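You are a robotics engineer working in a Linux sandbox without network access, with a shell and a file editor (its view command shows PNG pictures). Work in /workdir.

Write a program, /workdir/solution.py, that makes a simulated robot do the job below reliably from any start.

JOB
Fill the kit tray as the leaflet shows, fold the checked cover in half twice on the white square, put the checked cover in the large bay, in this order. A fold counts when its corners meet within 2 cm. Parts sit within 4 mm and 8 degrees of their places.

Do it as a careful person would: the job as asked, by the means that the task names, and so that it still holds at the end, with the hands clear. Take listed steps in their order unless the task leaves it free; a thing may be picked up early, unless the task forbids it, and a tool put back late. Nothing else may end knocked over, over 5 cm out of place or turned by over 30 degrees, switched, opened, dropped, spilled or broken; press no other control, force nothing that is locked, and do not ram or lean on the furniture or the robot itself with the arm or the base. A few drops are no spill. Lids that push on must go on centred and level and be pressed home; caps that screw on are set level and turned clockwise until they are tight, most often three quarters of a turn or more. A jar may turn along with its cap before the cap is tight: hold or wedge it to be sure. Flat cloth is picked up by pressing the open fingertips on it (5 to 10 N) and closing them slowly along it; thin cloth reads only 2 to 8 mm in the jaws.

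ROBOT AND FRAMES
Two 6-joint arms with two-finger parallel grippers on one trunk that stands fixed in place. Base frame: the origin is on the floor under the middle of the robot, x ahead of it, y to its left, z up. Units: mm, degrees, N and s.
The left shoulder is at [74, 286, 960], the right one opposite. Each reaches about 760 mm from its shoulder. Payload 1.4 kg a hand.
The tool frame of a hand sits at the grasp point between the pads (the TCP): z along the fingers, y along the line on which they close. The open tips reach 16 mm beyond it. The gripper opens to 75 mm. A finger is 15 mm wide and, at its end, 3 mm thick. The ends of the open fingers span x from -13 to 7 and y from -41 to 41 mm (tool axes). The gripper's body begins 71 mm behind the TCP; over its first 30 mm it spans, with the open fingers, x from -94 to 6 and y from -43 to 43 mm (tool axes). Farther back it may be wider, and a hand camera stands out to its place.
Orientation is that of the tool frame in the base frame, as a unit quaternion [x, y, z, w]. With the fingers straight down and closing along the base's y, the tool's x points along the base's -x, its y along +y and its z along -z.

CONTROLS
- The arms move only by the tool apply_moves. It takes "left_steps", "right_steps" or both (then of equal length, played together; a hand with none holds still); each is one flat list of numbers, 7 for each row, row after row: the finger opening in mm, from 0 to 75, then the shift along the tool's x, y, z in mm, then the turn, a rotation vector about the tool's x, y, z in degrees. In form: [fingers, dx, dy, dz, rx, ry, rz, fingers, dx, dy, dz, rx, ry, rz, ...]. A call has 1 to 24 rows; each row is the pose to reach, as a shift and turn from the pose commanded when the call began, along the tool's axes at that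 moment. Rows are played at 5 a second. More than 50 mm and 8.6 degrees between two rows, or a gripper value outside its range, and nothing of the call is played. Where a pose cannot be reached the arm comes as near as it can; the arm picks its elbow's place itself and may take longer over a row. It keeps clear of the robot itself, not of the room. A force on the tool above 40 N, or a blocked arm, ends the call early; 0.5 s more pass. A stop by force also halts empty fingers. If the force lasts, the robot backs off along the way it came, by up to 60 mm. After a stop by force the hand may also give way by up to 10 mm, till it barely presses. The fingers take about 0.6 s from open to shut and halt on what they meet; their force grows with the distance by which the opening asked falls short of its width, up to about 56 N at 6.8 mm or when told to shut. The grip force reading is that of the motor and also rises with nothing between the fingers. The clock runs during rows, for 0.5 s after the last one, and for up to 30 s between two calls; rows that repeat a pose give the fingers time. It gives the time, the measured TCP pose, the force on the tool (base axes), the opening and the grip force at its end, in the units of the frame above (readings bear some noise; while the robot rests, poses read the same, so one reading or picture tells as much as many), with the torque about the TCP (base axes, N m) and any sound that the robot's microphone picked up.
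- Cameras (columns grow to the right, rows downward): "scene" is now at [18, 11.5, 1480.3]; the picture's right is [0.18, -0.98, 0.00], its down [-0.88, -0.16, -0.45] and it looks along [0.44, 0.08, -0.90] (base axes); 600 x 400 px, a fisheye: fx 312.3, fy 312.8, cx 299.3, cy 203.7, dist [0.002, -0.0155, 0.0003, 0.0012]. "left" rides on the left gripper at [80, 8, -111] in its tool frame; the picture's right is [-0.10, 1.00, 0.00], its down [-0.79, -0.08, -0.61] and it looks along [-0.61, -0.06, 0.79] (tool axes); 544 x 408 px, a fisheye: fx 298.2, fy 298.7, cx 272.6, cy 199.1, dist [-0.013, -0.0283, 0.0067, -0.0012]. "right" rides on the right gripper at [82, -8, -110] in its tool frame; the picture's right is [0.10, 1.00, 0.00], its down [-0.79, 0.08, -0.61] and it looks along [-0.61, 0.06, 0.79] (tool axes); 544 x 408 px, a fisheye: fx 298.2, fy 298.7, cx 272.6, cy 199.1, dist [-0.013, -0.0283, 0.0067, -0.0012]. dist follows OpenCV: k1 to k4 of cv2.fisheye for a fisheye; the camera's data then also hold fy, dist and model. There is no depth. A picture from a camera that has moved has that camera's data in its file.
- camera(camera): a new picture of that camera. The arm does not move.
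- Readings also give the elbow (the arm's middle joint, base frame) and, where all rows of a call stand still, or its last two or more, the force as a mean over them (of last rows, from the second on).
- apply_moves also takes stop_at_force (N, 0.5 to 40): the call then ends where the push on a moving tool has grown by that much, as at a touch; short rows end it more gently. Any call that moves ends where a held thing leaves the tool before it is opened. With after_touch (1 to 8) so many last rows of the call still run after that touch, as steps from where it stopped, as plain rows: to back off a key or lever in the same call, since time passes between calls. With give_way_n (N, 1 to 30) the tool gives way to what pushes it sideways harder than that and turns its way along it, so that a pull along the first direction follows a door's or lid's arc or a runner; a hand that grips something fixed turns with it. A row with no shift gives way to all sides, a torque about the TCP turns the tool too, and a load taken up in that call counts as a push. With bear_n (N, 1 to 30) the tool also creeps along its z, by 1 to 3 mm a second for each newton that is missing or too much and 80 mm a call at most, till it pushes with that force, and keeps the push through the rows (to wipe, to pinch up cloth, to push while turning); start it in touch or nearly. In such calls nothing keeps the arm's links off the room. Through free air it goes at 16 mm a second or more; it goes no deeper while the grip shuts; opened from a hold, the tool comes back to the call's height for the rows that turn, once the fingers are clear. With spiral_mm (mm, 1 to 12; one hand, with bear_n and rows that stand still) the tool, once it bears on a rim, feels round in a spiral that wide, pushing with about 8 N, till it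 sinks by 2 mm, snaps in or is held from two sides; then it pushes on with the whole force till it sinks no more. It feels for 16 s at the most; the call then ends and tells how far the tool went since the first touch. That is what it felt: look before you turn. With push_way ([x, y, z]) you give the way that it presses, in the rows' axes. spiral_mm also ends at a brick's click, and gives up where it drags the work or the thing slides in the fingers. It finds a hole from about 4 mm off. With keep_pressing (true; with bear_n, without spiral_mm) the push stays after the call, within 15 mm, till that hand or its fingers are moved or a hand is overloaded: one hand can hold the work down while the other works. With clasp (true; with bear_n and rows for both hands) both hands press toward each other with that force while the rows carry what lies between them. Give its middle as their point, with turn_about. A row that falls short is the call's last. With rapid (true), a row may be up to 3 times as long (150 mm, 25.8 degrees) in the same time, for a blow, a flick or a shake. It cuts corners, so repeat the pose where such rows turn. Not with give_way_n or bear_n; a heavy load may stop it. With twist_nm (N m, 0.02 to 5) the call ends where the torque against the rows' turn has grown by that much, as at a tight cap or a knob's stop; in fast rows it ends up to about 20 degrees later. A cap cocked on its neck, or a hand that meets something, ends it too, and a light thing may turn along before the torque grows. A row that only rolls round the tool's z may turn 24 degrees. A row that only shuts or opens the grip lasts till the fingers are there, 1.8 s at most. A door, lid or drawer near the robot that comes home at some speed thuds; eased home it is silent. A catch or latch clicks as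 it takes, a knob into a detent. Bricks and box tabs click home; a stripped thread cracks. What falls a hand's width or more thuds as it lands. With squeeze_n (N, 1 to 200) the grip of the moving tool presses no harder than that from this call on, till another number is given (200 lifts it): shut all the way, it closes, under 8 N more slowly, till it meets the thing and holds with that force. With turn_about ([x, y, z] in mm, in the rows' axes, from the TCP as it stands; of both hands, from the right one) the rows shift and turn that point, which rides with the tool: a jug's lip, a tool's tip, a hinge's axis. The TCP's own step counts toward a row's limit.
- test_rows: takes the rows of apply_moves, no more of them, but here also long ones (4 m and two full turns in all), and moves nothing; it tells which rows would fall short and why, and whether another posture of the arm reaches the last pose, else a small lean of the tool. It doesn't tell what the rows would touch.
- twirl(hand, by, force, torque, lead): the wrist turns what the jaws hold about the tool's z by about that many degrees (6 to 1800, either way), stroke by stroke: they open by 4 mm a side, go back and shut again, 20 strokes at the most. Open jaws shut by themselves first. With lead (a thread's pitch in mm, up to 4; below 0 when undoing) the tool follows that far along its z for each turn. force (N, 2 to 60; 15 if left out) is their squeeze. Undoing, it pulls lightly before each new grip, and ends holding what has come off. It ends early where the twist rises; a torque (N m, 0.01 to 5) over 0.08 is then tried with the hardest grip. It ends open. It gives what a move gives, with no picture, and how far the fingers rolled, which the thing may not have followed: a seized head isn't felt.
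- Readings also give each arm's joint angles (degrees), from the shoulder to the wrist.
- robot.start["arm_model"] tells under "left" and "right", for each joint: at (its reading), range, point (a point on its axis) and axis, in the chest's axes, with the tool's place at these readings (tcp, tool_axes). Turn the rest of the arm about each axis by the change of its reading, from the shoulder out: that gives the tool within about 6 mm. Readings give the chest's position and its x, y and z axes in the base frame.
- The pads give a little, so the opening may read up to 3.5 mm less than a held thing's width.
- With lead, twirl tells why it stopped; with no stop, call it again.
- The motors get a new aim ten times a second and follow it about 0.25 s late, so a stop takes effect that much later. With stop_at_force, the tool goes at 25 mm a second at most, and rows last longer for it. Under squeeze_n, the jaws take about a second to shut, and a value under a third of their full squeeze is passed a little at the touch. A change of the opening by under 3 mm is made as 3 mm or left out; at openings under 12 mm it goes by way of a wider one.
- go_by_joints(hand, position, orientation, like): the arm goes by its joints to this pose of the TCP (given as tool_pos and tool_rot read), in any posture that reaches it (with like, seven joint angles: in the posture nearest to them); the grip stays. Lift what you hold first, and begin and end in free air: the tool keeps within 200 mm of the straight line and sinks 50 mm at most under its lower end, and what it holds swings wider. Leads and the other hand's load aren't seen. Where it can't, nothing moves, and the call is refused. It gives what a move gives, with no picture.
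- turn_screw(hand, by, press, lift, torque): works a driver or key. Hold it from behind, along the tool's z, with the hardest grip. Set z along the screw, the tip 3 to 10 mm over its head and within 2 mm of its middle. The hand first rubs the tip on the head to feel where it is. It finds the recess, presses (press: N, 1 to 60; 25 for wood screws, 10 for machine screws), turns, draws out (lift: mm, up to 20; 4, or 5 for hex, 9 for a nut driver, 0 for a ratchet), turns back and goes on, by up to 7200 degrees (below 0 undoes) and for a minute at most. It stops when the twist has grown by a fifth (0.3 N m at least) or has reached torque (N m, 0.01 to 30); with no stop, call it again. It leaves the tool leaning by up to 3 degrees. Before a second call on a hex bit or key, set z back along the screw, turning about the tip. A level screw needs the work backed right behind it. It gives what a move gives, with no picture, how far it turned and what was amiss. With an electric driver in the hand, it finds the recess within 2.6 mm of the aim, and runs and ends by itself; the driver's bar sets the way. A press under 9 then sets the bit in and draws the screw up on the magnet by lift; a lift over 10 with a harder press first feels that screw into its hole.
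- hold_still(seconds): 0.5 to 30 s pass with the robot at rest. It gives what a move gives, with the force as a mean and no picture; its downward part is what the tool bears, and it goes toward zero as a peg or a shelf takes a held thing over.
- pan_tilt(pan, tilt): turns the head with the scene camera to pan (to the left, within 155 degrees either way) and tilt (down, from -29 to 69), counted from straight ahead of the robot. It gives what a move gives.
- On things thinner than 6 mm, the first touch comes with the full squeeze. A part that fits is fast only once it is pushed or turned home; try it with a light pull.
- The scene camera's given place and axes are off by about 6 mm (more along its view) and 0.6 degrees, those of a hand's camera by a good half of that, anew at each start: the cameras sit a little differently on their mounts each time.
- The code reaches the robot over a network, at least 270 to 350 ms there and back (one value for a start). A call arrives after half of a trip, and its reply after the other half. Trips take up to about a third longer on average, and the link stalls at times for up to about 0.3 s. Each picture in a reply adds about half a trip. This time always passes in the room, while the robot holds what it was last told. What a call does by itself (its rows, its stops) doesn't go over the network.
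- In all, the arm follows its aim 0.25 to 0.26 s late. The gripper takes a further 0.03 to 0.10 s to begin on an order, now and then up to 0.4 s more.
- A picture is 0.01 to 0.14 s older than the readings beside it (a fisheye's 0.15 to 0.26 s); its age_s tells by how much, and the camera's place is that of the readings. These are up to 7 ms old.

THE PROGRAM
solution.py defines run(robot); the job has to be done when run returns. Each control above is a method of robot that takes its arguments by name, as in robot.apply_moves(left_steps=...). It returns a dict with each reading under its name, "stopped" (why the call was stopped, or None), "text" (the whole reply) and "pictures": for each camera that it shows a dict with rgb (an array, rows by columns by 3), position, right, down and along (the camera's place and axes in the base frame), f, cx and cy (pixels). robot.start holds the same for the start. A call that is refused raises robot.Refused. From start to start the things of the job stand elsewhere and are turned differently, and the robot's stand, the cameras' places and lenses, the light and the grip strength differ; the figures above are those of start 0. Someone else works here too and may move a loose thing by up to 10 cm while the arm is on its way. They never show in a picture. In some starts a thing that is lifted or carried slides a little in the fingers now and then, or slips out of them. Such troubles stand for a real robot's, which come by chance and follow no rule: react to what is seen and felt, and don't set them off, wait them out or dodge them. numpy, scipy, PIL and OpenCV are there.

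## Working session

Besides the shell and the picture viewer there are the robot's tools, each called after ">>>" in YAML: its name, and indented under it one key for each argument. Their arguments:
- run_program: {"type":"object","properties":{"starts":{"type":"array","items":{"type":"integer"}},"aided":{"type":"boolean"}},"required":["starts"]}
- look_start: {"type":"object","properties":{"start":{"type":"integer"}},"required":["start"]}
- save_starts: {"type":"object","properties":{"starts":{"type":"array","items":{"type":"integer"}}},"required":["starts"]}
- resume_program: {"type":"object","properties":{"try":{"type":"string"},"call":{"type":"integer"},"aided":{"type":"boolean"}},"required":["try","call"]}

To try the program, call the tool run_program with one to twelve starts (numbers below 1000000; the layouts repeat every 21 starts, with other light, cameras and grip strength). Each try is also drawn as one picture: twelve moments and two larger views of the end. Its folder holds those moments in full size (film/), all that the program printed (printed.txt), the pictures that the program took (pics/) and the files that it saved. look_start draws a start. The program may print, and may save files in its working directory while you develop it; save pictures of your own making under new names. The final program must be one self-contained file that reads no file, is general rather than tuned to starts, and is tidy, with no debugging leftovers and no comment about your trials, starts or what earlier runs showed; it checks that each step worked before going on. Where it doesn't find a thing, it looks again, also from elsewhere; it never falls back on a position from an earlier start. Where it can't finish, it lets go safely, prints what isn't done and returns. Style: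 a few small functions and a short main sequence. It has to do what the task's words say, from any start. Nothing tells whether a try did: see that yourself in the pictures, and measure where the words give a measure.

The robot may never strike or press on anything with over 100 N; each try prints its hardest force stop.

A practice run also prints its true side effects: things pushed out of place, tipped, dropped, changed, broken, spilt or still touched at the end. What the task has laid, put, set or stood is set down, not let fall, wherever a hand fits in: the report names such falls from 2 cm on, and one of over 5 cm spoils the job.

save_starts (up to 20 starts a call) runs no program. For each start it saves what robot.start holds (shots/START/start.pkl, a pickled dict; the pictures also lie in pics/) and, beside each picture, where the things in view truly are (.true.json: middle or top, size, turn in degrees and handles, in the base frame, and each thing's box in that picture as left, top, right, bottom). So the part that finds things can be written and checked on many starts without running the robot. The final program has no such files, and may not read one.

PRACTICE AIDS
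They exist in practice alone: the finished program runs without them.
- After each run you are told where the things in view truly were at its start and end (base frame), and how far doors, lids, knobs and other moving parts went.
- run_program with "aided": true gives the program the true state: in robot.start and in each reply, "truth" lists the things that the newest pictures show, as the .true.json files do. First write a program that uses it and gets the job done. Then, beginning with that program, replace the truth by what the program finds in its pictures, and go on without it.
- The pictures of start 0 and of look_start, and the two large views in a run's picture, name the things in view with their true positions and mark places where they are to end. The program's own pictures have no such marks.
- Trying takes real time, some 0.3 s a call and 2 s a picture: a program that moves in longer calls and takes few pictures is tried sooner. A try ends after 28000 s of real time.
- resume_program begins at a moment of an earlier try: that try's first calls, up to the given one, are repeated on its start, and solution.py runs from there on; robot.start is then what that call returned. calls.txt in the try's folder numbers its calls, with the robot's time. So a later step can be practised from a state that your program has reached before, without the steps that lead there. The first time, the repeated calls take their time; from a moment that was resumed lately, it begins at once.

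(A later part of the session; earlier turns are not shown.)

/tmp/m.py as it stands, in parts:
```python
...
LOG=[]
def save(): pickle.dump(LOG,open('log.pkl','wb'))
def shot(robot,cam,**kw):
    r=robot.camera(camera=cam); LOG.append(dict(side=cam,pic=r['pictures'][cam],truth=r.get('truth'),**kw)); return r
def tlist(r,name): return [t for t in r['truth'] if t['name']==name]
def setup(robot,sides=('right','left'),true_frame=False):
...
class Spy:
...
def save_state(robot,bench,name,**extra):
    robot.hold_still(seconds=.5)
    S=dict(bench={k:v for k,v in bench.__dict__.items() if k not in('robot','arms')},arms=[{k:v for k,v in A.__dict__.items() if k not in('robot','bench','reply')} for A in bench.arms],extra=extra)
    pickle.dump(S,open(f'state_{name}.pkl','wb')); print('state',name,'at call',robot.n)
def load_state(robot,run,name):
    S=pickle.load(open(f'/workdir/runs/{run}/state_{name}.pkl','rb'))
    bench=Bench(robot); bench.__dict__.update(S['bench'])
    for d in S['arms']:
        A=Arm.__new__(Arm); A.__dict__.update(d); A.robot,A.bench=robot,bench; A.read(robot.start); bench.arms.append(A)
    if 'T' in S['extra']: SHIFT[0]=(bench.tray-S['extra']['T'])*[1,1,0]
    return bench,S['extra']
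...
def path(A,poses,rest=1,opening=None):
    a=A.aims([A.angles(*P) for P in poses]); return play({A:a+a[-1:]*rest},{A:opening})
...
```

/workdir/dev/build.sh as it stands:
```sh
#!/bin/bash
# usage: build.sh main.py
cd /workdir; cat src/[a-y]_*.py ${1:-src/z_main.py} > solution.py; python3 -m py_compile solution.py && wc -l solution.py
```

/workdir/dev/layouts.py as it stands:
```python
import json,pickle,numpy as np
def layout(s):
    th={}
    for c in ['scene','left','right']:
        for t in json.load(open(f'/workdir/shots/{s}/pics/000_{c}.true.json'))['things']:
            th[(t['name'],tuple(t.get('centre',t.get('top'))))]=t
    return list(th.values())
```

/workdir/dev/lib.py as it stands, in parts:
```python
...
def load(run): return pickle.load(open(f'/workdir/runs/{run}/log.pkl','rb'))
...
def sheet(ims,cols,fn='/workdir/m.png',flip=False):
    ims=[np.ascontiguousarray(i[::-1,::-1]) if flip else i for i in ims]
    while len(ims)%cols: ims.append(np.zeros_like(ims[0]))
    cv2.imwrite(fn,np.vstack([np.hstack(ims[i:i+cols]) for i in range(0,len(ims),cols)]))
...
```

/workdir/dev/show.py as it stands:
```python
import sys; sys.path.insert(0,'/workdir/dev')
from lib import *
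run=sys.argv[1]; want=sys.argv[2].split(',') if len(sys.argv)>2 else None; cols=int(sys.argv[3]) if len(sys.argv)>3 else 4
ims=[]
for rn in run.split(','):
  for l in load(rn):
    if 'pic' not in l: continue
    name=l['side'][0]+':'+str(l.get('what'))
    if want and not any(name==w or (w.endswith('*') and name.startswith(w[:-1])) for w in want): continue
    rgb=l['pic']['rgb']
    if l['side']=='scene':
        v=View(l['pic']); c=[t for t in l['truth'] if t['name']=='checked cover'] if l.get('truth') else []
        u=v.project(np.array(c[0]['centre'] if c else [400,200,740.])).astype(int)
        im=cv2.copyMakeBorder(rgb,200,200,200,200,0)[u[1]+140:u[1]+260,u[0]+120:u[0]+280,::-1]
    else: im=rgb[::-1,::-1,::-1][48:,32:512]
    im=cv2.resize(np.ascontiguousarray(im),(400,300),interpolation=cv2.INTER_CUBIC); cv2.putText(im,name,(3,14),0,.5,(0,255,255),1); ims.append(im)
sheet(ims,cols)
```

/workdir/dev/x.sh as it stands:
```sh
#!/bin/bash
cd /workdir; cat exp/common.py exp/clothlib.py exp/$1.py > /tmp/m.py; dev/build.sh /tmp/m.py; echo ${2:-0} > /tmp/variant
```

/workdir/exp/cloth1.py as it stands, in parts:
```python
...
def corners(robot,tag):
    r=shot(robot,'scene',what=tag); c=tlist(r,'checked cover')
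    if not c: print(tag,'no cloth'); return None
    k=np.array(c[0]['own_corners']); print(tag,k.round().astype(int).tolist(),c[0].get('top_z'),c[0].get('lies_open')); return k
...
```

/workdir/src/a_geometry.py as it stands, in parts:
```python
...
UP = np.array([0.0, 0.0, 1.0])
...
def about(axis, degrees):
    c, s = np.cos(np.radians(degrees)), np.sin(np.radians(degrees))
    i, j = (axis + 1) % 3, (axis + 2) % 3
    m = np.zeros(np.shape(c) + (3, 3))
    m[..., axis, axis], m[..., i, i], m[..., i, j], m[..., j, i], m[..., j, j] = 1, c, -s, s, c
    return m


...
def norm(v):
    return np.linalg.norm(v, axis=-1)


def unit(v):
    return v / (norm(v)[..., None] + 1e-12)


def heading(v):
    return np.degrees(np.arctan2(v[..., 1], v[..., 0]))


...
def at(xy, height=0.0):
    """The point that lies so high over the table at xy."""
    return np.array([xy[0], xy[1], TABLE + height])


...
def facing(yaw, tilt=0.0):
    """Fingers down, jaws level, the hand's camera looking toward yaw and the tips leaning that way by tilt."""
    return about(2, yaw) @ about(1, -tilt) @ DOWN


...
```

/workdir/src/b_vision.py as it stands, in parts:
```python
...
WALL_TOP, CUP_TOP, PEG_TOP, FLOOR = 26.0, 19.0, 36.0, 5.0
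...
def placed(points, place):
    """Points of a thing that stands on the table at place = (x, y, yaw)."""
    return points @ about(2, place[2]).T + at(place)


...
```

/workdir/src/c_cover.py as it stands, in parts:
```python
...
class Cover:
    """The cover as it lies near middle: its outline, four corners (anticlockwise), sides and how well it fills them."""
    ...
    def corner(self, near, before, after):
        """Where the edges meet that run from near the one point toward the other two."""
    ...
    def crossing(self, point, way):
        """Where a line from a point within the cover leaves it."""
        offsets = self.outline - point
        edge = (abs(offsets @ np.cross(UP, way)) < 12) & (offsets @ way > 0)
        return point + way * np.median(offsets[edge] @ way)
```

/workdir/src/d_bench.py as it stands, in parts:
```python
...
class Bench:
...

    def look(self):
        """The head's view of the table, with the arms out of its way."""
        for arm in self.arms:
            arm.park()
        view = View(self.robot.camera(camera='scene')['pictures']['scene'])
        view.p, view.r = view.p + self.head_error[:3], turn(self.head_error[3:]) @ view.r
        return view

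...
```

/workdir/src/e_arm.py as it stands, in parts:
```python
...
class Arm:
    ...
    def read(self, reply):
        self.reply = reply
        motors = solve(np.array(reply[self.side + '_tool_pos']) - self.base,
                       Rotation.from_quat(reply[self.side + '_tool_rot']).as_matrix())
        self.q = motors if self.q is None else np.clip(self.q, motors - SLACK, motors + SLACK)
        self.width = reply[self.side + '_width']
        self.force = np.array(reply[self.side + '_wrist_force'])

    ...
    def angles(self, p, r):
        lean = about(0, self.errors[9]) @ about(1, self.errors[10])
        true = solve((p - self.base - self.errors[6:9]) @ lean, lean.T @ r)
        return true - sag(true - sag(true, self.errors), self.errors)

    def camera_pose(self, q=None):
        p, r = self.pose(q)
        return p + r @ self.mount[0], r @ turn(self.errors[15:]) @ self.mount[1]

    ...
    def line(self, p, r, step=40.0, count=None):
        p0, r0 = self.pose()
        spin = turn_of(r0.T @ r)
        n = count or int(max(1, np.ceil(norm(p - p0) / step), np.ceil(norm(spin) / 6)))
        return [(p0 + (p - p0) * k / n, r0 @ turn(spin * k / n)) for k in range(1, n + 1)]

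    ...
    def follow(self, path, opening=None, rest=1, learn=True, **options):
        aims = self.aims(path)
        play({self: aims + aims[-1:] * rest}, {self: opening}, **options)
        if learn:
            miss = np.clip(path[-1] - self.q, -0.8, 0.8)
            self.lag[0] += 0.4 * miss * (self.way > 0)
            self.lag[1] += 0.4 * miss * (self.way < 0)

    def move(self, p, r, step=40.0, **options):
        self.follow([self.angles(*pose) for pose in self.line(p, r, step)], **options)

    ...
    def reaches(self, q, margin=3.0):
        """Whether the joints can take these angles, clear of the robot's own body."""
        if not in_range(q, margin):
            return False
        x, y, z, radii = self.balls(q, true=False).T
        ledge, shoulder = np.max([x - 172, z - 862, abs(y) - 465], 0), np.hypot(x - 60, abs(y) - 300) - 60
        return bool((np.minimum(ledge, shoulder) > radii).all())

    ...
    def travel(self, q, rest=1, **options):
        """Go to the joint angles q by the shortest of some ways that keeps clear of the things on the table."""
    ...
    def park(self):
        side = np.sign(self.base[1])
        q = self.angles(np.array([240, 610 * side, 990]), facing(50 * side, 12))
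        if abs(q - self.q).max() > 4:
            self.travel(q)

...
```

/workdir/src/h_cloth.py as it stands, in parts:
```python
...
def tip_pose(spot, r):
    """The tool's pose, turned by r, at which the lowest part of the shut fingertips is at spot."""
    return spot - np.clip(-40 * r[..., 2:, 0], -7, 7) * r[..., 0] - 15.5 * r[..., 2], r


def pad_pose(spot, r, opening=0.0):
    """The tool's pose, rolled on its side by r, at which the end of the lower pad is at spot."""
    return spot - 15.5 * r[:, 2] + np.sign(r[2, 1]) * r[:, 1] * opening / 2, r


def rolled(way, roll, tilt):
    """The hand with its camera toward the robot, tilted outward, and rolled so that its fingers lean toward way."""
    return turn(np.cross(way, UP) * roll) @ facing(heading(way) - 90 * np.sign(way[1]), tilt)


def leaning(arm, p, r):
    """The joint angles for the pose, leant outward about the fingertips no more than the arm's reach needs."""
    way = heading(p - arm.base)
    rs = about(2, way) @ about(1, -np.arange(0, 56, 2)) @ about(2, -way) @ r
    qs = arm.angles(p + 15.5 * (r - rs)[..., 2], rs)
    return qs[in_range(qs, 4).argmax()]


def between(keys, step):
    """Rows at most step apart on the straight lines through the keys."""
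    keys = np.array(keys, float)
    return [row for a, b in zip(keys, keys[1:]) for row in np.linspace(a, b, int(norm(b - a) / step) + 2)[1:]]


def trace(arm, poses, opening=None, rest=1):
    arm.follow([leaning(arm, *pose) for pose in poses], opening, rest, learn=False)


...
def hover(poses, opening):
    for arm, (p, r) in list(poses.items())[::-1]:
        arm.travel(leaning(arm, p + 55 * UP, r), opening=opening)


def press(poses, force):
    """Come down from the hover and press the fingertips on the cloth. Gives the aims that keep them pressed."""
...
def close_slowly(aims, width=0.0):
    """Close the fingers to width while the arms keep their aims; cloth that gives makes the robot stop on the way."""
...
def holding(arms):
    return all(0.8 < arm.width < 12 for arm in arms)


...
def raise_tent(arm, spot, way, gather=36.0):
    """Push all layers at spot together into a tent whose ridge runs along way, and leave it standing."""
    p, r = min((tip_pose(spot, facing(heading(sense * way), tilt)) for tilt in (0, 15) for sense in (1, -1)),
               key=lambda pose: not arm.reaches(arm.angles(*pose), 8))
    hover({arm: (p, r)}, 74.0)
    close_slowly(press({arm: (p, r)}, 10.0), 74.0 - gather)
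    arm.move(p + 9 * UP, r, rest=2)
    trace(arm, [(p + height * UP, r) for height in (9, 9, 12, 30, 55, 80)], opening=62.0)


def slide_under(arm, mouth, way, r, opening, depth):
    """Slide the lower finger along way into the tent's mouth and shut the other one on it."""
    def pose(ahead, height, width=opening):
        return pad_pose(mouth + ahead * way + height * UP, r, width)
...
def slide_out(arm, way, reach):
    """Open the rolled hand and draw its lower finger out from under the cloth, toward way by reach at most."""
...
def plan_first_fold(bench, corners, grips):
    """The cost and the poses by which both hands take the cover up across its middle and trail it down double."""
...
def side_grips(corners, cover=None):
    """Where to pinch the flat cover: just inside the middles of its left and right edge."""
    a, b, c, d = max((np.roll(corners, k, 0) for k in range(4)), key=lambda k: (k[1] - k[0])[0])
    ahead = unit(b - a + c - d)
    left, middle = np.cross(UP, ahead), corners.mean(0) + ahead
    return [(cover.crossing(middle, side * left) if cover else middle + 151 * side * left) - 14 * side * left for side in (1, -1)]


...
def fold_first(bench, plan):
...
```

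```bash
cd /workdir; cp src/h_cloth.py bak/h_cloth_v2.py; python3 - <<'E'
s=open('src/h_cloth.py').read()
s=s.replace('''    """Push all layers at spot together into a tent whose ridge runs along way, and leave it standing."""
    p, r = min((tip_pose(spot, facing(heading(sense * way), tilt)) for tilt in (0, 15) for sense in (1, -1)),
               key=lambda pose: not arm.reaches(arm.angles(*pose), 8))
    hover({arm: (p, r)}, 74.0)
    close_slowly(press({arm: (p, r)}, 10.0), 74.0 - gather)
    arm.move(p + 9 * UP, r, rest=2)
    trace(arm, [(p + height * UP, r) for height in (9, 9, 12, 30, 55, 80)], opening=62.0)
''','''    """Push all layers at spot together into a tent whose ridge runs along way. Gives how far aside it came to stand."""
    p, r = min((tip_pose(spot, facing(heading(sense * way), tilt)) for tilt in (0, 15) for sense in (1, -1)),
               key=lambda pose: not arm.reaches(arm.angles(*pose), 8))
    hover({arm: (p, r)}, 74.0)
    close_slowly(press({arm: (p, r)}, P.tent_force), 74.0 - gather)
    stands, axes = arm.pose()
    aside = r[:, 1] * (r[:, 1] @ (stands + 15.5 * axes[:, 2] - p))
    arm.move(p + aside + 9 * UP, r, rest=2)
    trace(arm, [(p + aside + height * UP, r) for height in (9, 9, 12, 30, 55, 80)], opening=62.0)
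    return aside
''')
s+='''

# ---------------------------------------------------------------- the second fold and the way to the bay

def far_side(cover):
    """The folded cover's far left and far right corner, where its edges lie open, and the way out to that side."""
    near, far = (sorted(pair, key=lambda corner: -corner[1])
                 for pair in cover.corners[cover.corners[:, 0].argsort()].reshape(2, 2, 3))
    return far[0], far[1], np.cross(UP, unit(far[1] - far[0] + near[1] - near[0]))


def least_tilt(arm, keys, way):
    """The outward tilt at which the rolled hand best reaches all keys (spot, roll)."""
    def misfit(tilt):
        qs = [arm.angles(*pad_pose(spot, rolled(way, roll, tilt), 30.0)) for spot, roll in keys]
        return sum(not arm.reaches(q, margin) for q in qs for margin in (-4, 0, 3, 6))
    return min(range(0, 41, 4), key=misfit)


def sweep(arm, keys, way, tilt, step=9.0, rest=1):
    """Take the shut fingertips through the keys (spot, roll)."""
    rows = between([(*spot, roll * 2) for spot, roll in keys], step)
    trace(arm, [pad_pose(row[:3], rolled(way, row[3] / 2, tilt)) for row in rows], rest=rest)


def fold_second(bench, cover):
    """Take the strip's left end by a tent, draw it clear of the tray and turn it over onto the right end."""
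    arm, inset, depth = bench.arms[0], P.inset, 18.0
    left, right, out = far_side(cover)
    way = np.cross(out, UP)
    mouth = cover.crossing((left + right) / 2 - inset * out, -way)
    pull = max(0.0, bench.square[1] - 45 - right[1])
    start, goal = mouth + (depth - pull) * way + 15 * UP, right - inset * out - (depth + pull) * way
    tilt = least_tilt(arm, [(mouth - 20 * way + 5 * UP, 60), (start, 50), (goal + 14 * UP, -50)], way)
    mouth = mouth + raise_tent(arm, mouth + depth * way + 2 * UP, way)
    NOTE('tent2', arm, tilt=tilt, mouth=mouth)
    if not slide_under(arm, mouth, way, rolled(way, 60, tilt), 40.0, depth):
        slide_out(arm, -way, 45)
        return False
    NOTE('shut2', arm)
    sweep(arm, [(mouth + depth * way + 15 * UP, 60), (start, 50)], way, tilt, rest=2)
    goal = far_side(Cover(bench.look(park=False), bench.square))[1] - (inset - P.outward) * out - (depth - P.beyond) * way
    NOTE('pulled', arm, goal=goal, start=start)
    arc = [(0, 0, 50), (0.06, 15, 37), (0.2, P.top - 15, 6), (0.45, P.top - 15, -50), (0.8, P.top - 18, -50), (1, 0, -50)]
    sweep(arm, [(start + share * (goal + 14 * UP - start) + height * UP, roll) for share, height, roll in arc], way, tilt)
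    NOTE('over', arm)
    held = holding([arm])
    slide_out(arm, way, 45)
    return held


def stow(bench, cover):
    """The left hand raises a tent at the stack's open end, the right one takes it there and trails it into the bay."""
    helper, arm = bench.arms
    inset, depth = P.inset3, 24.0
    left, right, out = far_side(cover)
    way = np.cross(UP, out)
    mouth = cover.crossing((left + right) / 2 - inset * out, -way)
    mouth = mouth + raise_tent(helper, mouth + 28 * way + 4 * UP, way, P.gather3)
    helper.park()
    tilt = least_tilt(arm, [(mouth - 20 * way + 5 * UP, 55), (mouth + depth * way + 200 * UP, 20)], way)
    NOTE('tent3', arm, tilt=tilt)
    if not slide_under(arm, mouth, way, rolled(way, 55, tilt), 48.0, depth):
        slide_out(arm, -way, 45)
        return False
    NOTE('shut3', arm)
    grip = mouth + depth * way
    sweep(arm, [(grip + ahead * way + height * UP, roll) for ahead, height, roll in
                ((0, 15, 55), (12, 50, 48), (35, 110, 35), (45, 160, 25), (30, 205, 20))], way, tilt, 12, rest=2)
    NOTE('hang3', arm)
    way, length = about(2, bench.tray[2])[:, 1], 150 - depth
    bay = placed(np.array([75 - inset, -65, FLOOR]), bench.tray)
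    keys = [(bay + ahead * way + height * UP, roll) for ahead, height, roll in P.lay(length)]
    tilt = least_tilt(arm, keys[-2:], way)
    arm.follow([leaning(arm, *pose) for pose in arm.line(*pad_pose(keys[0][0], rolled(way, keys[0][1], tilt)), 25)], rest=4)
    sweep(arm, keys, way, tilt)
    NOTE('laid3', arm, tilt=tilt)
    held = holding([arm])
    p, r = arm.pose()
    steps = [(0, 0, 6), (0, 0, 12), (0, 1, 18), (6, 6, 20), (14, 16, 20), (22, 30, 20), (30, 50, 20), (35, 90, 20)]
    trace(arm, [(p - back * way + height * UP, r) for back, height, _ in steps], [width for *_, width in steps])
    return held
'''
open('src/h_cloth.py','w').write(s)
s=open('src/d_bench.py').read()
s=s.replace('''    def look(self):
        """The head's view of the table, with the arms out of its way."""
        for arm in self.arms:''','''    def look(self, park=True):
        """The head's view of the table, with the arms out of its way."""
        for arm in self.arms * park:''')
open('src/d_bench.py','w').write(s)
E
cp exp/clothlib.py bak/clothlib_v2.py
cat > exp/clothlib.py <<'E'
SHIFT=[0]
class P:
    tent_force=10.; inset=62.; outward=0; beyond=0; top=48; inset3=45.; gather3=38.
    lay=staticmethod(lambda n:[(95,n+75,20),(62,n+12,20),(35,n-18,20),(5,n-50,20),(-25,n-82,25),(75-n,16,40)])
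def truth(robot,tag):
    r=shot(robot,'scene',what=tag); c=tlist(r,'checked cover')
    if not c: return np.zeros((4,3)),None
    return np.array(c[0]['own_corners'])+SHIFT[0],c[0]
def handshot(A,tag):
    return shot(A.robot,A.side,what=tag,campose=A.camera_pose(),pose=A.pose(),width=A.width)
def variant():
    import os
    n=int(open('/tmp/variant').read()) if os.path.exists('/tmp/variant') else 0
    open('/tmp/variant','w').write(str(n+1)); return n
def I(a): return np.round(a).astype(int).tolist()
def stack(k,c=None):
    "x,y of the corners relative to the far right one of the flat cover: top static, inner moved, outer moved"
    d=(k[[1,0,3]]-k[2])[:,:2]
    return '%s max %.0f'%(I(d),norm(k[:,None]-k).max())+(' top %d open %.2f'%(c['top_z']-740,c['lies_open']) if c else '')
def NOTE(tag,A,**kw):
    r=handshot(A,tag); c=tlist(r,'checked cover'); p,R=A.pose(); tip=p+15.5*R[:,2]
    LOG[-1]['kw']=kw
    k=np.array(c[0]['own_corners'])+SHIFT[0] if c else None
    if tag in('shut2','pulled','over','shut3','hang3','laid3') and c: print(' ',tag,A.width,'corners-tip',I((k-tip)[[0,3] if tag in('shut2','pulled') else [0,3,1,2]]),end='')
    if 'tilt' in kw: print(' tilt',kw['tilt'],end='')
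    if tag=='pulled' and c: print(' goal-k',I((kw['goal']-k[[1,2]])[:,:2]))
def apply(v):
    print(v)
    for k,x in v.items(): setattr(P,k,staticmethod(x) if callable(x) else x)
E
cat > exp/k1.py <<'E'
def run(robot):
  try:
    robot=Spy(robot)
    bench,arms,r,T,x=setup(robot); SHIFT[0]=(bench.tray-T)*[1,1,0]
    cover=Cover(bench.look(),bench.square); save_state(robot,bench,'flat',T=T)
    cost,plan=plan_first_fold(bench,cover.corners,side_grips(cover.corners,cover))
    ok=fold_first(bench,plan); cover=Cover(bench.look(),bench.square); k,c=truth(robot,'1done')
    print('fold1',ok,'%.1f'%cost,I((k[[0,1]]-k[[3,2]])[:,:2]),I((k[[0,3]]-k[[1,2]])[:,:2]),cover.sides,'%.2f'%cover.filled,I(cover.middle-at(bench.square))); save_state(robot,bench,'strip',T=T)
    ok=fold_second(bench,cover); cover=Cover(bench.look(),bench.square); k,c=truth(robot,'2done')
    print('\nfold2',ok,stack(k,c),cover.sides,'%.2f'%cover.filled); save_state(robot,bench,'folded',T=T)
    ok=stow(bench,cover); bench.look(); k,c=truth(robot,'3done')
    print('\nstow',ok,stack(k,c),'in bay',I(np.array(c['centre'])-tlist(LOG[-1],'large bay')[0]['top']))
  finally: save()
E
dev/x.sh k1; python3 - <<'E'
import sys; sys.path.insert(0,'/workdir/dev')
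from layouts import *
print(np.array([t for t in layout(1) if t['name']=='checked cover'][0]['own_corners']))
E
cat runs/056_start1/printed.txt | head -20
```

```text
1164 solution.py
[[303. 347. 741.]
 [316.  45. 742.]
 [620.  53. 741.]
 [606. 355. 741.]]
{'d': 70} {}
tent [[-16.0, 5.0], [-17.0, -0.0]] w 3.0
3.0 [[-5, 5], [-20, 27], [-18, 27]] max 42 | 
=> [[-3, 5], [-13, 25], [-11, 24]] max 28 top 27 open 0.28
state folded at call 38
```

>>> run_program:
  starts: [1,9,2,6]
  aided: true

```text
start 1: the program ran to its end; ended at 349 s after 138 calls; force stops 0; side effects: none; picture: runs/059_start1/film.png
truly, at the start (base frame, mm): thread spool middle [525.0, -154.0, 768.0], turned -146.0 degrees; thread spool middle [674.0, -300.0, 768.0], turned -95.0 degrees; braid reel middle [589.0, -328.0, 760.0], turned -99.0 degrees; needle tube middle [514.0, -433.0, 769.0], turned -73.0 degrees; button tin middle [587.0, -66.0, 760.0], turned 68.0 degrees; pincushion middle [568.0, -243.0, 763.0], turned 92.0 degrees; checked cover middle [466.0, 197.0, 741.0], its own corners [[303.0, 347.0, 741.0], [316.0, 45.0, 742.0], [620.0, 53.0, 741.0], [606.0, 355.0, 741.0]], 100% lying open; white square top [435.0, 190.0, 740.0], turned -90.0 degrees; large bay top [375.0, -240.0, 745.0], turned -90.0 degrees; kit tray middle [375.0, -175.0, 758.0], turned -90.0 degrees
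truly, at the end (base frame, mm): thread spool middle [525.0, -154.0, 768.0], turned -146.0 degrees; thread spool middle [674.0, -300.0, 768.0], turned -95.0 degrees; braid reel middle [589.0, -328.0, 760.0], turned -99.0 degrees; needle tube middle [514.0, -433.0, 769.0], turned -73.0 degrees; button tin middle [587.0, -66.0, 760.0], turned 68.0 degrees; pincushion middle [568.0, -243.0, 763.0], turned 92.0 degrees; checked cover middle [378.0, -196.0, 759.0], its own corners [[471.0, -85.0, 780.0], [464.0, -142.0, 767.0], [447.0, -278.0, 746.0], [460.0, -284.0, 764.0]], 37% lying open; white square top [435.0, 190.0, 740.0], turned -90.0 degrees; large bay top [375.0, -240.0, 745.0], turned -90.0 degrees; fabric roll middle [380.0, 955.0, 775.0], turned -90.0 degrees
state flat at call 53
fold1 True 0.7 [[0, 5], [-2, 5]] [[-17, 302], [-19, 302]] [148.5 307.8] 0.89 [-79, 25, 0]
state strip at call 77
 tilt 12  shut2 1.5 corners-tip [[53, 31, -8], [56, 25, -2]]  pulled 1.5 corners-tip [[72, 22, -12], [57, 25, 5]] goal-k [[-54, 16], [-62, 12]]
  over 1.5 corners-tip [[103, 191, -10], [60, -12, 10], [55, -18, -10], [63, -13, -10]]
fold2 True [[-8, -4], [38, 207], [0, 1]] max 216 top 31 open 0.38 [169.8 256.4] 0.66
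state folded at call 106
 tilt 24  shut3 2.2 corners-tip [[67, 203, -16], [58, -6, -14], [45, -11, -16], [50, -8, -16]]  hang3 2.2 corners-tip [[14, 87, -192], [54, -24, 0], [11, -95, -188], [38, -31, -12]]  laid3 2.2 corners-tip [[68, 207, 19], [57, 9, 7], [61, 149, 5], [43, 21, -16]] tilt 0
stow True [[17, 136], [24, 193], [13, -6]] max 200 top 46 open 0.37 in bay [3, 44, 14]

start 9: the program ran to its end; ended at 324 s after 135 calls; force stops 0; side effects: none; picture: runs/059_start9/film.png
truly, at the start (base frame, mm): thread spool middle [698.0, -395.0, 768.0], turned 22.0 degrees; thread spool middle [553.0, -143.0, 768.0], turned -168.0 degrees; braid reel middle [395.0, -449.0, 760.0], turned -39.0 degrees; needle tube middle [520.0, -239.0, 769.0], turned -92.0 degrees; button tin middle [634.0, 46.0, 760.0], turned 123.0 degrees; pincushion middle [612.0, -322.0, 763.0], turned -173.0 degrees; checked cover middle [429.0, 167.0, 741.0], its own corners [[261.0, 311.0, 741.0], [285.0, 10.0, 742.0], [588.0, 28.0, 741.0], [564.0, 330.0, 741.0]], 100% lying open; white square top [435.0, 140.0, 740.0], turned -90.0 degrees; large bay top [375.0, -290.0, 745.0], turned -90.0 degrees; kit tray middle [375.0, -225.0, 758.0], turned -90.0 degrees
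truly, at the end (base frame, mm): thread spool middle [698.0, -395.0, 768.0], turned 22.0 degrees; thread spool middle [553.0, -143.0, 768.0], turned -168.0 degrees; braid reel middle [395.0, -449.0, 760.0], turned -39.0 degrees; needle tube middle [520.0, -239.0, 769.0], turned -92.0 degrees; button tin middle [634.0, 46.0, 760.0], turned 123.0 degrees; pincushion middle [612.0, -322.0, 763.0], turned -173.0 degrees; checked cover middle [386.0, 190.0, 745.0], its own corners [[514.0, 275.0, 741.0], [434.0, 97.0, 741.0], [441.0, 99.0, 741.0], [443.0, 98.0, 743.0]], 36% lying open; white square top [435.0, 140.0, 740.0], turned -90.0 degrees; large bay top [375.0, -290.0, 745.0], turned -90.0 degrees; fabric roll middle [380.0, 905.0, 775.0], turned -90.0 degrees; fabric roll middle [455.0, 905.0, 775.0], turned -90.0 degrees; fabric roll middle [380.0, 980.0, 775.0], turned -90.0 degrees
state flat at call 52
fold1 True 0.4 [[2, 3], [-3, 3]] [[-6, 303], [-11, 303]] [149.  308.1] 0.90 [-71, 25, 0]
state strip at call 75
 tilt 20  shut2 2.0 corners-tip [[47, 29, -9], [59, 26, 3]]  pulled 2.0 corners-tip [[60, 26, -10], [61, 25, 9]] goal-k [[-56, 20], [-62, 17]]
  over 2.0 corners-tip [[114, 153, -12], [61, -23, 6], [55, -21, -12], [62, -18, -12]]
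fold2 True [[-7, -3], [54, 171], [-1, -6]] max 185 top 30 open 0.37 [173.4 240.7] 0.66
state folded at call 102
 tilt 0## 115 stow>slide_under>travel>follow>play  ["ed as far as the arm can: row 8 (row 8: the arm would meet the robot's body; short by 11.0 mm and 1.0 degrees)"]
## 117 stow>slide_under>move>follow>play  ["ed as far as the arm can: row 1 (row 1: the arm would meet the robot's body; short by 13.0 mm and 2.0 degrees)"]
## 119 slide_under>settle>move>follow>play  ["ed as far as the arm can: row 1 (row 1: the arm would meet the robot's body; short by 27.0 mm and 3.0 degrees)"]
## 121 slide_under>settle>move>follow>play  ["ed as far as the arm can: row 1 (row 1: the arm would meet the robot's body; short by 30.0 mm and 4.0 degrees)"]
## 123 slide_under>settle>move>follow>play  ["ed as far as the arm can: row 1 (row 1: the arm would meet the robot's body; short by 31.0 mm and 4.0 degrees)"]
## 126 <module>>run>stow>slide_under>play  ["hed as far as the arm can: row 4 (row 4: the arm would meet the robot's body; short by 4.0 mm and 0.0 degrees)"]
## 128 run>stow>slide_under>close_slowly>play  ["ed as far as the arm can: row 1 (row 1: the arm would meet the robot's body; short by 12.0 mm and 1.0 degrees)"]
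## 130 stow>slide_out>trace>follow>play  ["hed as far as the arm can: row 4 (row 4: the arm would meet the robot's body; short by 4.0 mm and 1.0 degrees)"]

stow False [[-7, -2], [73, 176], [2, -1]] max 195 top 26 open 0.36 in bay [11, 480, 0]

start 2: the program ran to its end; ended at 321 s after 129 calls; force stops 0; side effects: none; picture: runs/059_start2/film.png
truly, at the start (base frame, mm): thread spool middle [500.0, -15.0, 768.0], turned 65.0 degrees; thread spool middle [560.0, -70.0, 768.0], turned -77.0 degrees; braid reel middle [584.0, 31.0, 760.0], turned 19.0 degrees; needle tube middle [577.0, 160.0, 769.0], turned 54.0 degrees; button tin middle [470.0, 76.0, 760.0], turned 22.0 degrees; pincushion middle [583.0, -137.0, 763.0], turned 15.0 degrees; checked cover middle [362.0, 318.0, 741.0], its own corners [[232.0, 498.0, 741.0], [184.0, 200.0, 742.0], [483.0, 145.0, 741.0], [531.0, 444.0, 741.0]], 100% lying open; white square top [385.0, 290.0, 740.0], turned -90.0 degrees; large bay top [325.0, -140.0, 745.0], turned -90.0 degrees; leaflet middle [738.0, 162.0, 873.0], turned -89.0 degrees; kit tray middle [325.0, -75.0, 758.0], turned -90.0 degrees
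truly, at the end (base frame, mm): thread spool middle [500.0, -15.0, 768.0], turned 65.0 degrees; thread spool middle [560.0, -70.0, 768.0], turned -77.0 degrees; braid reel middle [584.0, 31.0, 760.0], turned 19.0 degrees; needle tube middle [577.0, 160.0, 769.0], turned 54.0 degrees; button tin middle [470.0, 76.0, 760.0], turned 22.0 degrees; pincushion middle [583.0, -137.0, 763.0], turned 15.0 degrees; checked cover middle [380.0, 327.0, 745.0], its own corners [[502.0, 384.0, 741.0], [436.0, 238.0, 741.0], [443.0, 241.0, 741.0], [444.0, 238.0, 743.0]], 35% lying open; white square top [385.0, 290.0, 740.0], turned -90.0 degrees; large bay top [325.0, -140.0, 745.0], turned -90.0 degrees
state flat at call 53
fold1 True 1.7 [[3, 3], [-4, 2]] [[-4, 303], [-11, 302]] [147.4 304.5] 0.88 [-18, -5, 0]
state strip at call 75
 tilt 24  shut2 1.9 corners-tip [[61, 34, -13], [61, 30, -4]]  pulled 1.9 corners-tip [[72, 29, -14], [62, 30, 2]] goal-k [[-61, 19], [-67, 17]]
  over 1.9 corners-tip [[123, 128, -11], [60, -25, -2], [58, -20, -11], [64, -18, -11]]
fold2 True [[-7, -2], [58, 146], [-2, -5]] max 162 top 30 open 0.35 [194.3 205.1] 0.65
state folded at call 105
 tilt 0
stow False [[-7, -3], [59, 143], [1, -3]] max 160 top 28 open 0.35 in bay [55, 467, 0]

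start 6: the program ran to its end; ended at 330 s after 132 calls; force stops 0; side effects: none; picture: runs/059_start6/film.png
truly, at the start (base frame, mm): thread spool middle [559.0, -211.0, 768.0], turned 42.0 degrees; thread spool middle [596.0, -299.0, 768.0], turned 110.0 degrees; braid reel middle [437.0, -420.0, 760.0], turned 155.0 degrees; needle tube middle [599.0, -129.0, 769.0], turned -178.0 degrees; button tin middle [521.0, -84.0, 760.0], turned 73.0 degrees; pincushion middle [697.0, -375.0, 763.0], turned 1.0 degrees; checked cover middle [417.0, 197.0, 741.0], its own corners [[264.0, 358.0, 741.0], [257.0, 56.0, 742.0], [560.0, 42.0, 741.0], [568.0, 345.0, 741.0]], 100% lying open; white square top [435.0, 190.0, 740.0], turned -90.0 degrees; large bay top [375.0, -240.0, 745.0], turned -90.0 degrees; kit tray middle [375.0, -175.0, 758.0], turned -90.0 degrees
truly, at the end (base frame, mm): thread spool middle [559.0, -211.0, 768.0], turned 42.0 degrees; thread spool middle [596.0, -299.0, 768.0], turned 110.0 degrees; braid reel middle [437.0, -420.0, 760.0], turned 155.0 degrees; needle tube middle [599.0, -129.0, 769.0], turned -178.0 degrees; button tin middle [521.0, -84.0, 760.0], turned 73.0 degrees; pincushion middle [697.0, -375.0, 763.0], turned 1.0 degrees; checked cover middle [377.0, -241.0, 759.0], its own corners [[466.0, -272.0, 746.0], [390.0, -268.0, 752.0], [445.0, -295.0, 746.0], [460.0, -286.0, 746.0]], 23% lying open; white square top [435.0, 190.0, 740.0], turned -90.0 degrees; large bay top [375.0, -240.0, 745.0], turned -90.0 degrees; fabric roll middle [380.0, 955.0, 775.0], turned -90.0 degrees
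state flat at call 52
fold1 True 0.7 [[3, 1], [-6, 0]] [[-8, 303], [-17, 302]] [150.5 302.5] 0.89 [-79, 26, 0]
state strip at call 74
 tilt 8  shut2 2.5 corners-tip [[50, 27, 4], [56, 28, 5]]  pulled 2.5 corners-tip [[49, 25, 10], [56, 26, 11]] goal-k [[-56, 18], [-64, 14]]
  over 2.5 corners-tip [[55, -17, 6], [60, -21, 3], [55, -25, -15], [63, -22, -15]]
fold2 True [[-8, -3], [-2, 6], [-1, -2]] max 12 top 29 open 0.27 [150.7 153.2] 0.90
state folded at call 102
 tilt 24  shut3 3.4 corners-tip [[57, 2, -14], [51, -9, -12], [21, -12, -15], [37, -12, -4]]  hang3 3.1 corners-tip [[52, -7, -2], [47, -7, 4], [1, -27, -10], [32, -9, 5]]  laid3 3.1 corners-tip [[58, 19, -18], [54, 6, -19], [-18, 18, -17], [40, -2, -12]] tilt 0
stow True [[-55, 27], [21, 23], [15, 9]] max 76 top 48 open 0.23 in bay [2, -1, 14]
```

```bash
cd /workdir; python3 dev/show.py 059_start1,059_start9,059_start2,059_start6 'l:tent2,l:shut2,l:pulled,s:2done' 4
```

```text
(no output)
```

View /workdir/m.png

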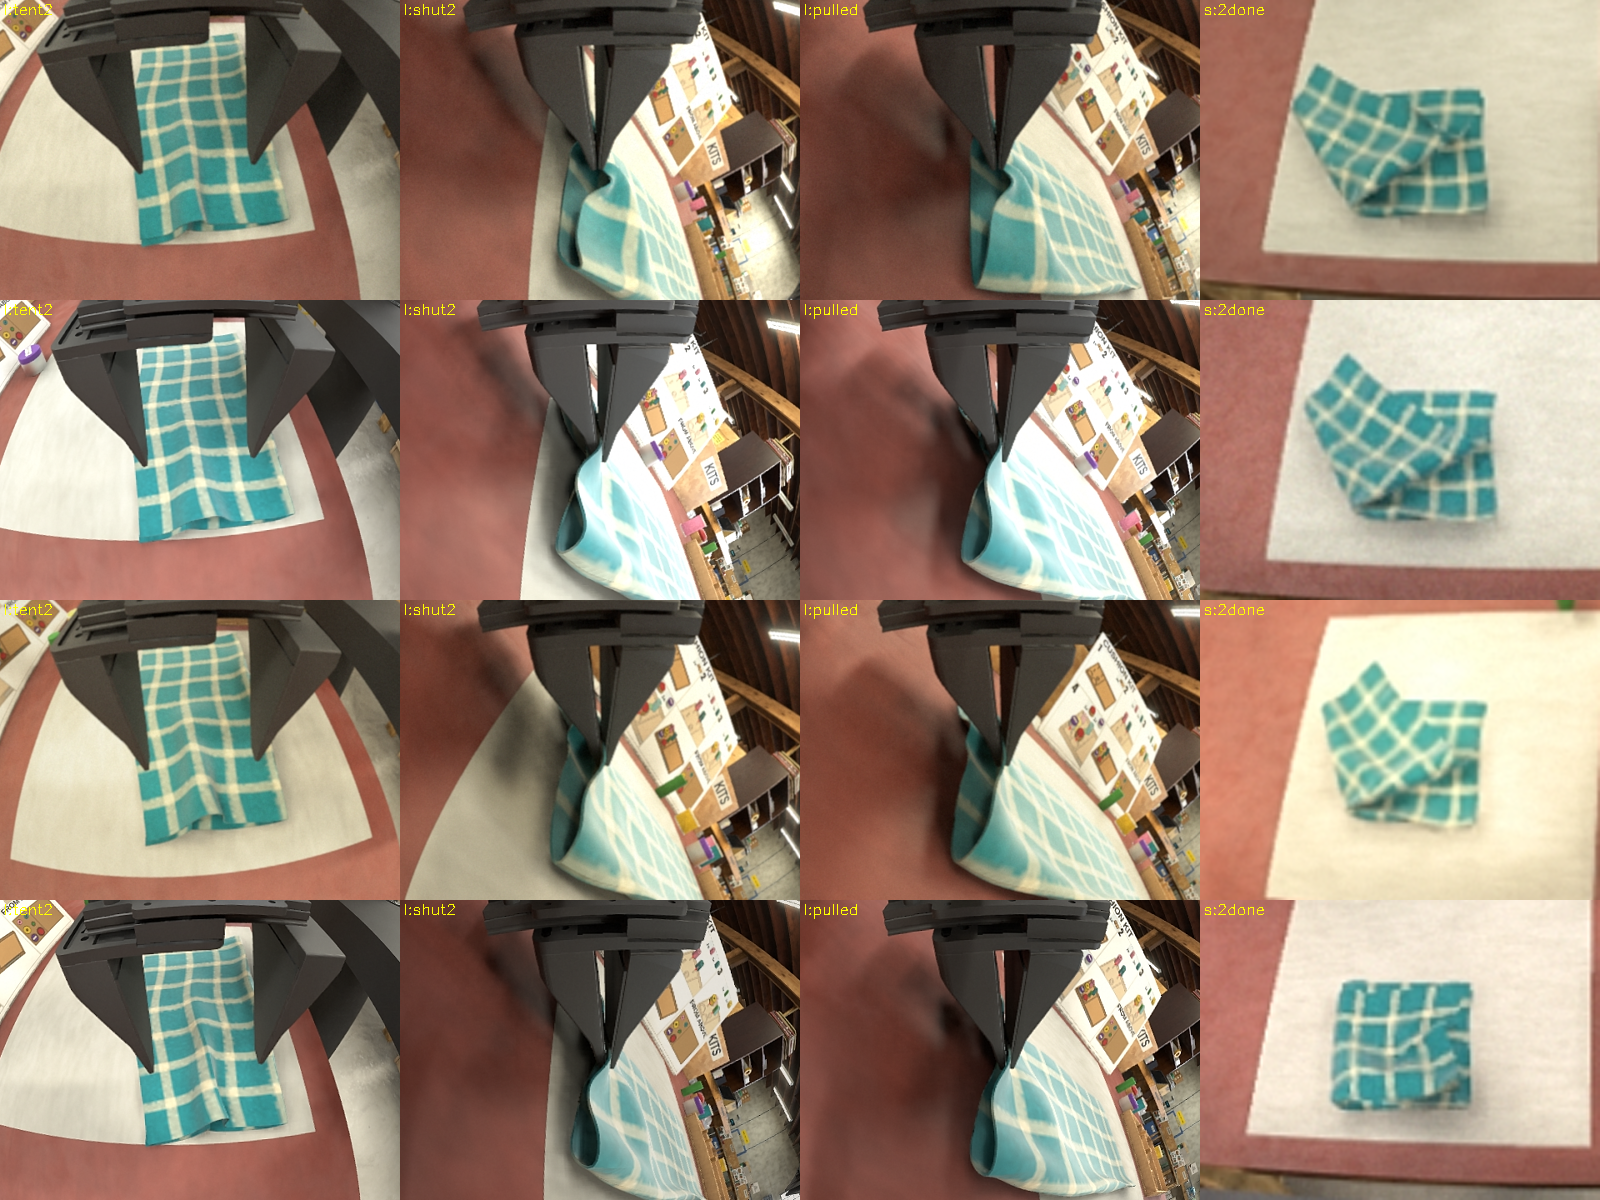

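```bash
cd /workdir; cat > dev/t35.py <<'E'
import sys; sys.path.insert(0,'/workdir/dev')
from lib import *
for run in sys.argv[1].split(','):
    L=load(run); k0=None
    for l in L:
        if not l.get('truth'): continue
        c=[t for t in l['truth'] if t['name']=='checked cover']
        if not c: continue
        k=np.array(c[0]['own_corners'])
        if l['what'] in sys.argv[2].split(','):
            print(run,l['what'],(k-k0)[[0,3]].astype(int).tolist(),c[0].get('top_z'),{a:np.round(b,1) for a,b in l.get('kw',{}).items()}, k[[0,3]].astype(int).tolist(), (l['pose'][0]+15.5*l['pose'][1][:,2]).round() if 'pose' in l else '')
        k0=k
E
python3 dev/t35.py 059_start1,059_start9,059_start2,059_start6 1done,tent2,shut2; python3 - <<'E'
import sys; sys.path.insert(0,'/workdir/dev')
from lib import *
ims=[]
for run in '059_start1,059_start9,059_start2,059_start6'.split(','):
    for l in load(run):
        if l.get('what')=='tent2': ims.append(cv2.resize(np.ascontiguousarray(l['pic']['rgb'][::-1,::-1,::-1][230:380,160:400]),None,fx=3,fy=3,interpolation=cv2.INTER_CUBIC))
sheet(ims,2)
E
```

```text
059_start1 1done [[110, 27, 1], [-193, 14, 2]] 756.0 {} [[413, 374, 742], [413, 369, 743]] 
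059_start1 tent2 [[-8, 1, 0], [-6, 0, 0]] 757.0 {'tilt': np.int64(12), 'mouth': array([364.7, 370.6, 740. ])} [[405, 375, 742], [407, 369, 743]] [368. 352. 826.]
059_start1 shut2 [[4, -2, 4], [5, -2, 9]] 762.0 {} [[409, 373, 746], [412, 367, 752]] [366. 352. 754.]
059_start9 1done [[165, 11, 1], [-140, -11, 2]] 755.0 {} [[426, 322, 742], [424, 319, 743]] 
059_start9 tent2 [[-4, 3, 0], [-3, 1, 0]] 758.0 {'tilt': np.int64(20), 'mouth': array([365. , 304.6, 740. ])} [[422, 325, 742], [421, 320, 743]] [369. 286. 824.]
059_start9 shut2 [[-11, -3, 4], [2, -1, 15]] 767.0 {} [[411, 322, 746], [423, 319, 758]] [366. 286. 755.]
059_start2 1done [[198, -56, 1], [-104, -5, 2]] 756.0 {} [[430, 442, 742], [427, 439, 743]] 
059_start2 tent2 [[-12, 3, 0], [-11, 2, 0]] 765.0 {'tilt': np.int64(24), 'mouth': array([362.9, 427.2, 740. ])} [[418, 445, 742], [416, 441, 743]] [367. 410. 824.]
059_start2 shut2 [[8, 1, 1], [10, 1, 9]] 765.0 {} [[426, 446, 743], [426, 442, 752]] [366. 410. 756.]
059_start6 1done [[154, 13, 0], [-153, 25, 2]] 761.0 {} [[418, 371, 741], [415, 370, 743]] 
059_start6 tent2 [[-14, 3, 0], [-13, 3, 0]] 759.0 {'tilt': np.int64(8), 'mouth': array([358.1, 359.4, 740. ])} [[404, 374, 741], [402, 373, 743]] [362. 341. 824.]
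059_start6 shut2 [[2, -6, 19], [10, -4, 18]] 767.0 {} [[406, 368, 760], [412, 369, 761]] [360. 341. 756.]
```

View /workdir/m.png

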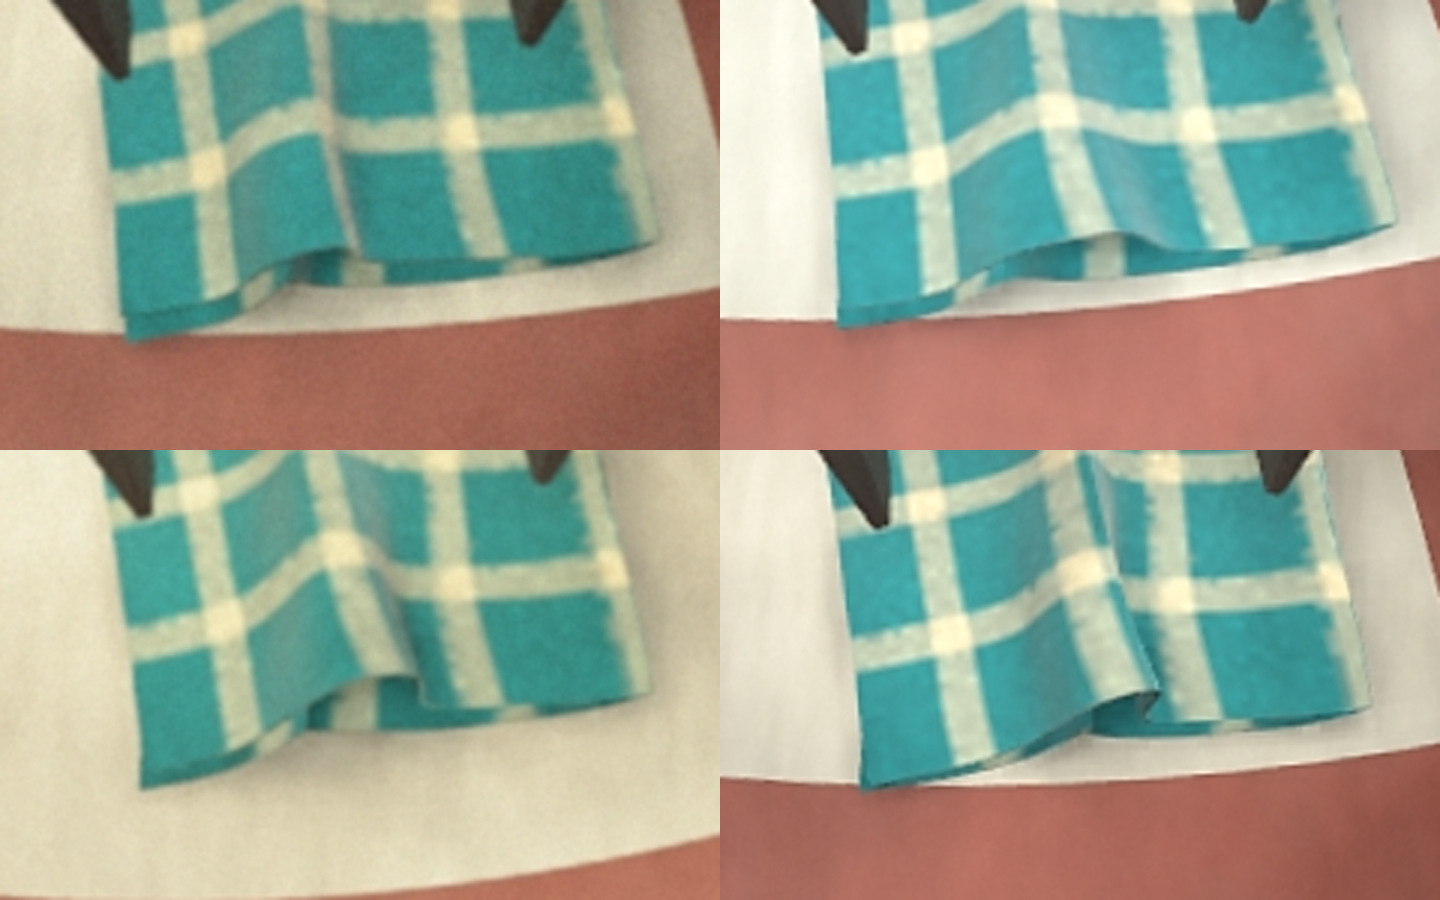

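```bash
cd /workdir; cat > exp/k2.py <<'E'
def tent_test(robot,bench,d=62,gather=36,force=10.,reopen=0,twice=0,inset=18,lift=(2,6,14,30,55,80)):
    arm=bench.arms[0]; cover=Cover(bench.look(),bench.square); k0,c=truth(robot,'0')
    left,right,out=far_side(cover); way=np.cross(out,UP); mouth=cover.crossing((left+right)/2-d*out,-way)
    p,r=tip_pose(mouth+inset*way+2*UP,facing(heading(way)))
    def note(tag):
        x=handshot(arm,tag); k=np.array(tlist(x,'checked cover')[0]['own_corners'])+SHIFT[0]; print(tag,arm.width,I((k-k0)[[0,3],0]),I(arm.pose()[0]-p),end=' ')
    hover({arm:(p,r)},74.)
    for i in range(1+twice):
        aims=press({arm:(p,r)},force); close_slowly(aims,74.-gather); note('g')
        arm.move(p+9*UP,r,rest=2); note('up')
        trace(arm,[(p+h*UP,r) for h in (12,20,35,55)],opening=74.-gather+reopen)
        if i<twice: trace(arm,[(p+55*UP,r)]*3,opening=74.)
    note('free')
    r=rolled(way,60,12); pose=lambda a,h: pad_pose(mouth+a*way+h*UP,r,40.)
    # look into the mouth
    q=leaning(arm,*tip_pose(mouth-60*way+40*UP,facing(heading(way),35))); arm.travel(q,opening=74.,rest=2); note('mouth')
VAR=[dict(),dict(gather=50),dict(gather=36,twice=1),dict(gather=50,force=16.,d=70),dict(gather=44,d=75,force=6.)]
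def run(robot):
  try:
    a=VAR[variant()]; print(a)
    robot=Spy(robot); bench,ex=load_state(robot,'059_start9','strip')
    tent_test(robot,bench,**a)
  finally: save()
E
dev/x.sh k2
```

```text
1174 solution.py
```

>>> resume_program:
  try: "059_start9"
  call: 75
  aided: true

```text
start 9: the program ran to its end; ended at 223 s after 14 calls; force stops 0; side effects: none; picture: runs/060_start9/film.png
truly, at the start (base frame, mm): thread spool middle [698.0, -395.0, 768.0], turned 22.0 degrees; thread spool middle [553.0, -143.0, 768.0], turned -168.0 degrees; braid reel middle [395.0, -449.0, 760.0], turned -39.0 degrees; needle tube middle [520.0, -239.0, 769.0], turned -92.0 degrees; button tin middle [634.0, 46.0, 760.0], turned 123.0 degrees; pincushion middle [612.0, -322.0, 763.0], turned -173.0 degrees; checked cover middle [429.0, 167.0, 741.0], its own corners [[261.0, 311.0, 741.0], [285.0, 10.0, 742.0], [588.0, 28.0, 741.0], [564.0, 330.0, 741.0]], 100% lying open; white square top [435.0, 140.0, 740.0], turned -90.0 degrees; large bay top [375.0, -290.0, 745.0], turned -90.0 degrees; kit tray middle [375.0, -225.0, 758.0], turned -90.0 degrees
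truly, at the end (base frame, mm): thread spool middle [698.0, -395.0, 768.0], turned 22.0 degrees; thread spool middle [553.0, -143.0, 768.0], turned -168.0 degrees; braid reel middle [395.0, -449.0, 760.0], turned -39.0 degrees; needle tube middle [520.0, -239.0, 769.0], turned -92.0 degrees; button tin middle [634.0, 46.0, 760.0], turned 123.0 degrees; pincushion middle [612.0, -322.0, 763.0], turned -173.0 degrees; checked cover middle [359.0, 169.0, 743.0], its own corners [[423.0, 325.0, 742.0], [432.0, 25.0, 741.0], [435.0, 22.0, 742.0], [422.0, 321.0, 743.0]], 52% lying open; white square top [435.0, 140.0, 740.0], turned -90.0 degrees; large bay top [375.0, -290.0, 745.0], turned -90.0 degrees
{}
g 37.8 [-21, -20] [-1, 1, 1] up 37.4 [-3, -2] [3, -2, 9] free 37.4 [-3, -2] [3, -1, 57] mouth 74.3 [-3, -2] [-1, 82, 39]
```

>>> resume_program:
  try: "059_start9"
  call: 75
  aided: true

```text
start 9: the program ran to its end; ended at 219 s after 14 calls; force stops 0; side effects: none; picture: runs/061_start9/film.png
truly, at the start (base frame, mm): thread spool middle [698.0, -395.0, 768.0], turned 22.0 degrees; thread spool middle [553.0, -143.0, 768.0], turned -168.0 degrees; braid reel middle [395.0, -449.0, 760.0], turned -39.0 degrees; needle tube middle [520.0, -239.0, 769.0], turned -92.0 degrees; button tin middle [634.0, 46.0, 760.0], turned 123.0 degrees; pincushion middle [612.0, -322.0, 763.0], turned -173.0 degrees; checked cover middle [429.0, 167.0, 741.0], its own corners [[261.0, 311.0, 741.0], [285.0, 10.0, 742.0], [588.0, 28.0, 741.0], [564.0, 330.0, 741.0]], 100% lying open; white square top [435.0, 140.0, 740.0], turned -90.0 degrees; large bay top [375.0, -290.0, 745.0], turned -90.0 degrees; kit tray middle [375.0, -225.0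, 758.0], turned -90.0 degrees
truly, at the end (base frame, mm): thread spool middle [698.0, -395.0, 768.0], turned 22.0 degrees; thread spool middle [553.0, -143.0, 768.0], turned -168.0 degrees; braid reel middle [395.0, -449.0, 760.0], turned -39.0 degrees; needle tube middle [520.0, -239.0, 769.0], turned -92.0 degrees; button tin middle [634.0, 46.0, 760.0], turned 123.0 degrees; pincushion middle [612.0, -322.0, 763.0], turned -173.0 degrees; checked cover middle [360.0, 173.0, 743.0], its own corners [[412.0, 328.0, 743.0], [431.0, 29.0, 741.0], [435.0, 27.0, 742.0], [411.0, 322.0, 744.0]], 49% lying open; white square top [435.0, 140.0, 740.0], turned -90.0 degrees; large bay top [375.0, -290.0, 745.0], turned -90.0 degrees
{'gather': 50}
g 22.3 [-26, -22] [1, 1, 1] up 21.8 [-14, -14] [2, -1, 10] free 24.8 [-14, -13] [2, -1, 57] mouth 73.4 [-14, -13] [0, 83, 40]
```

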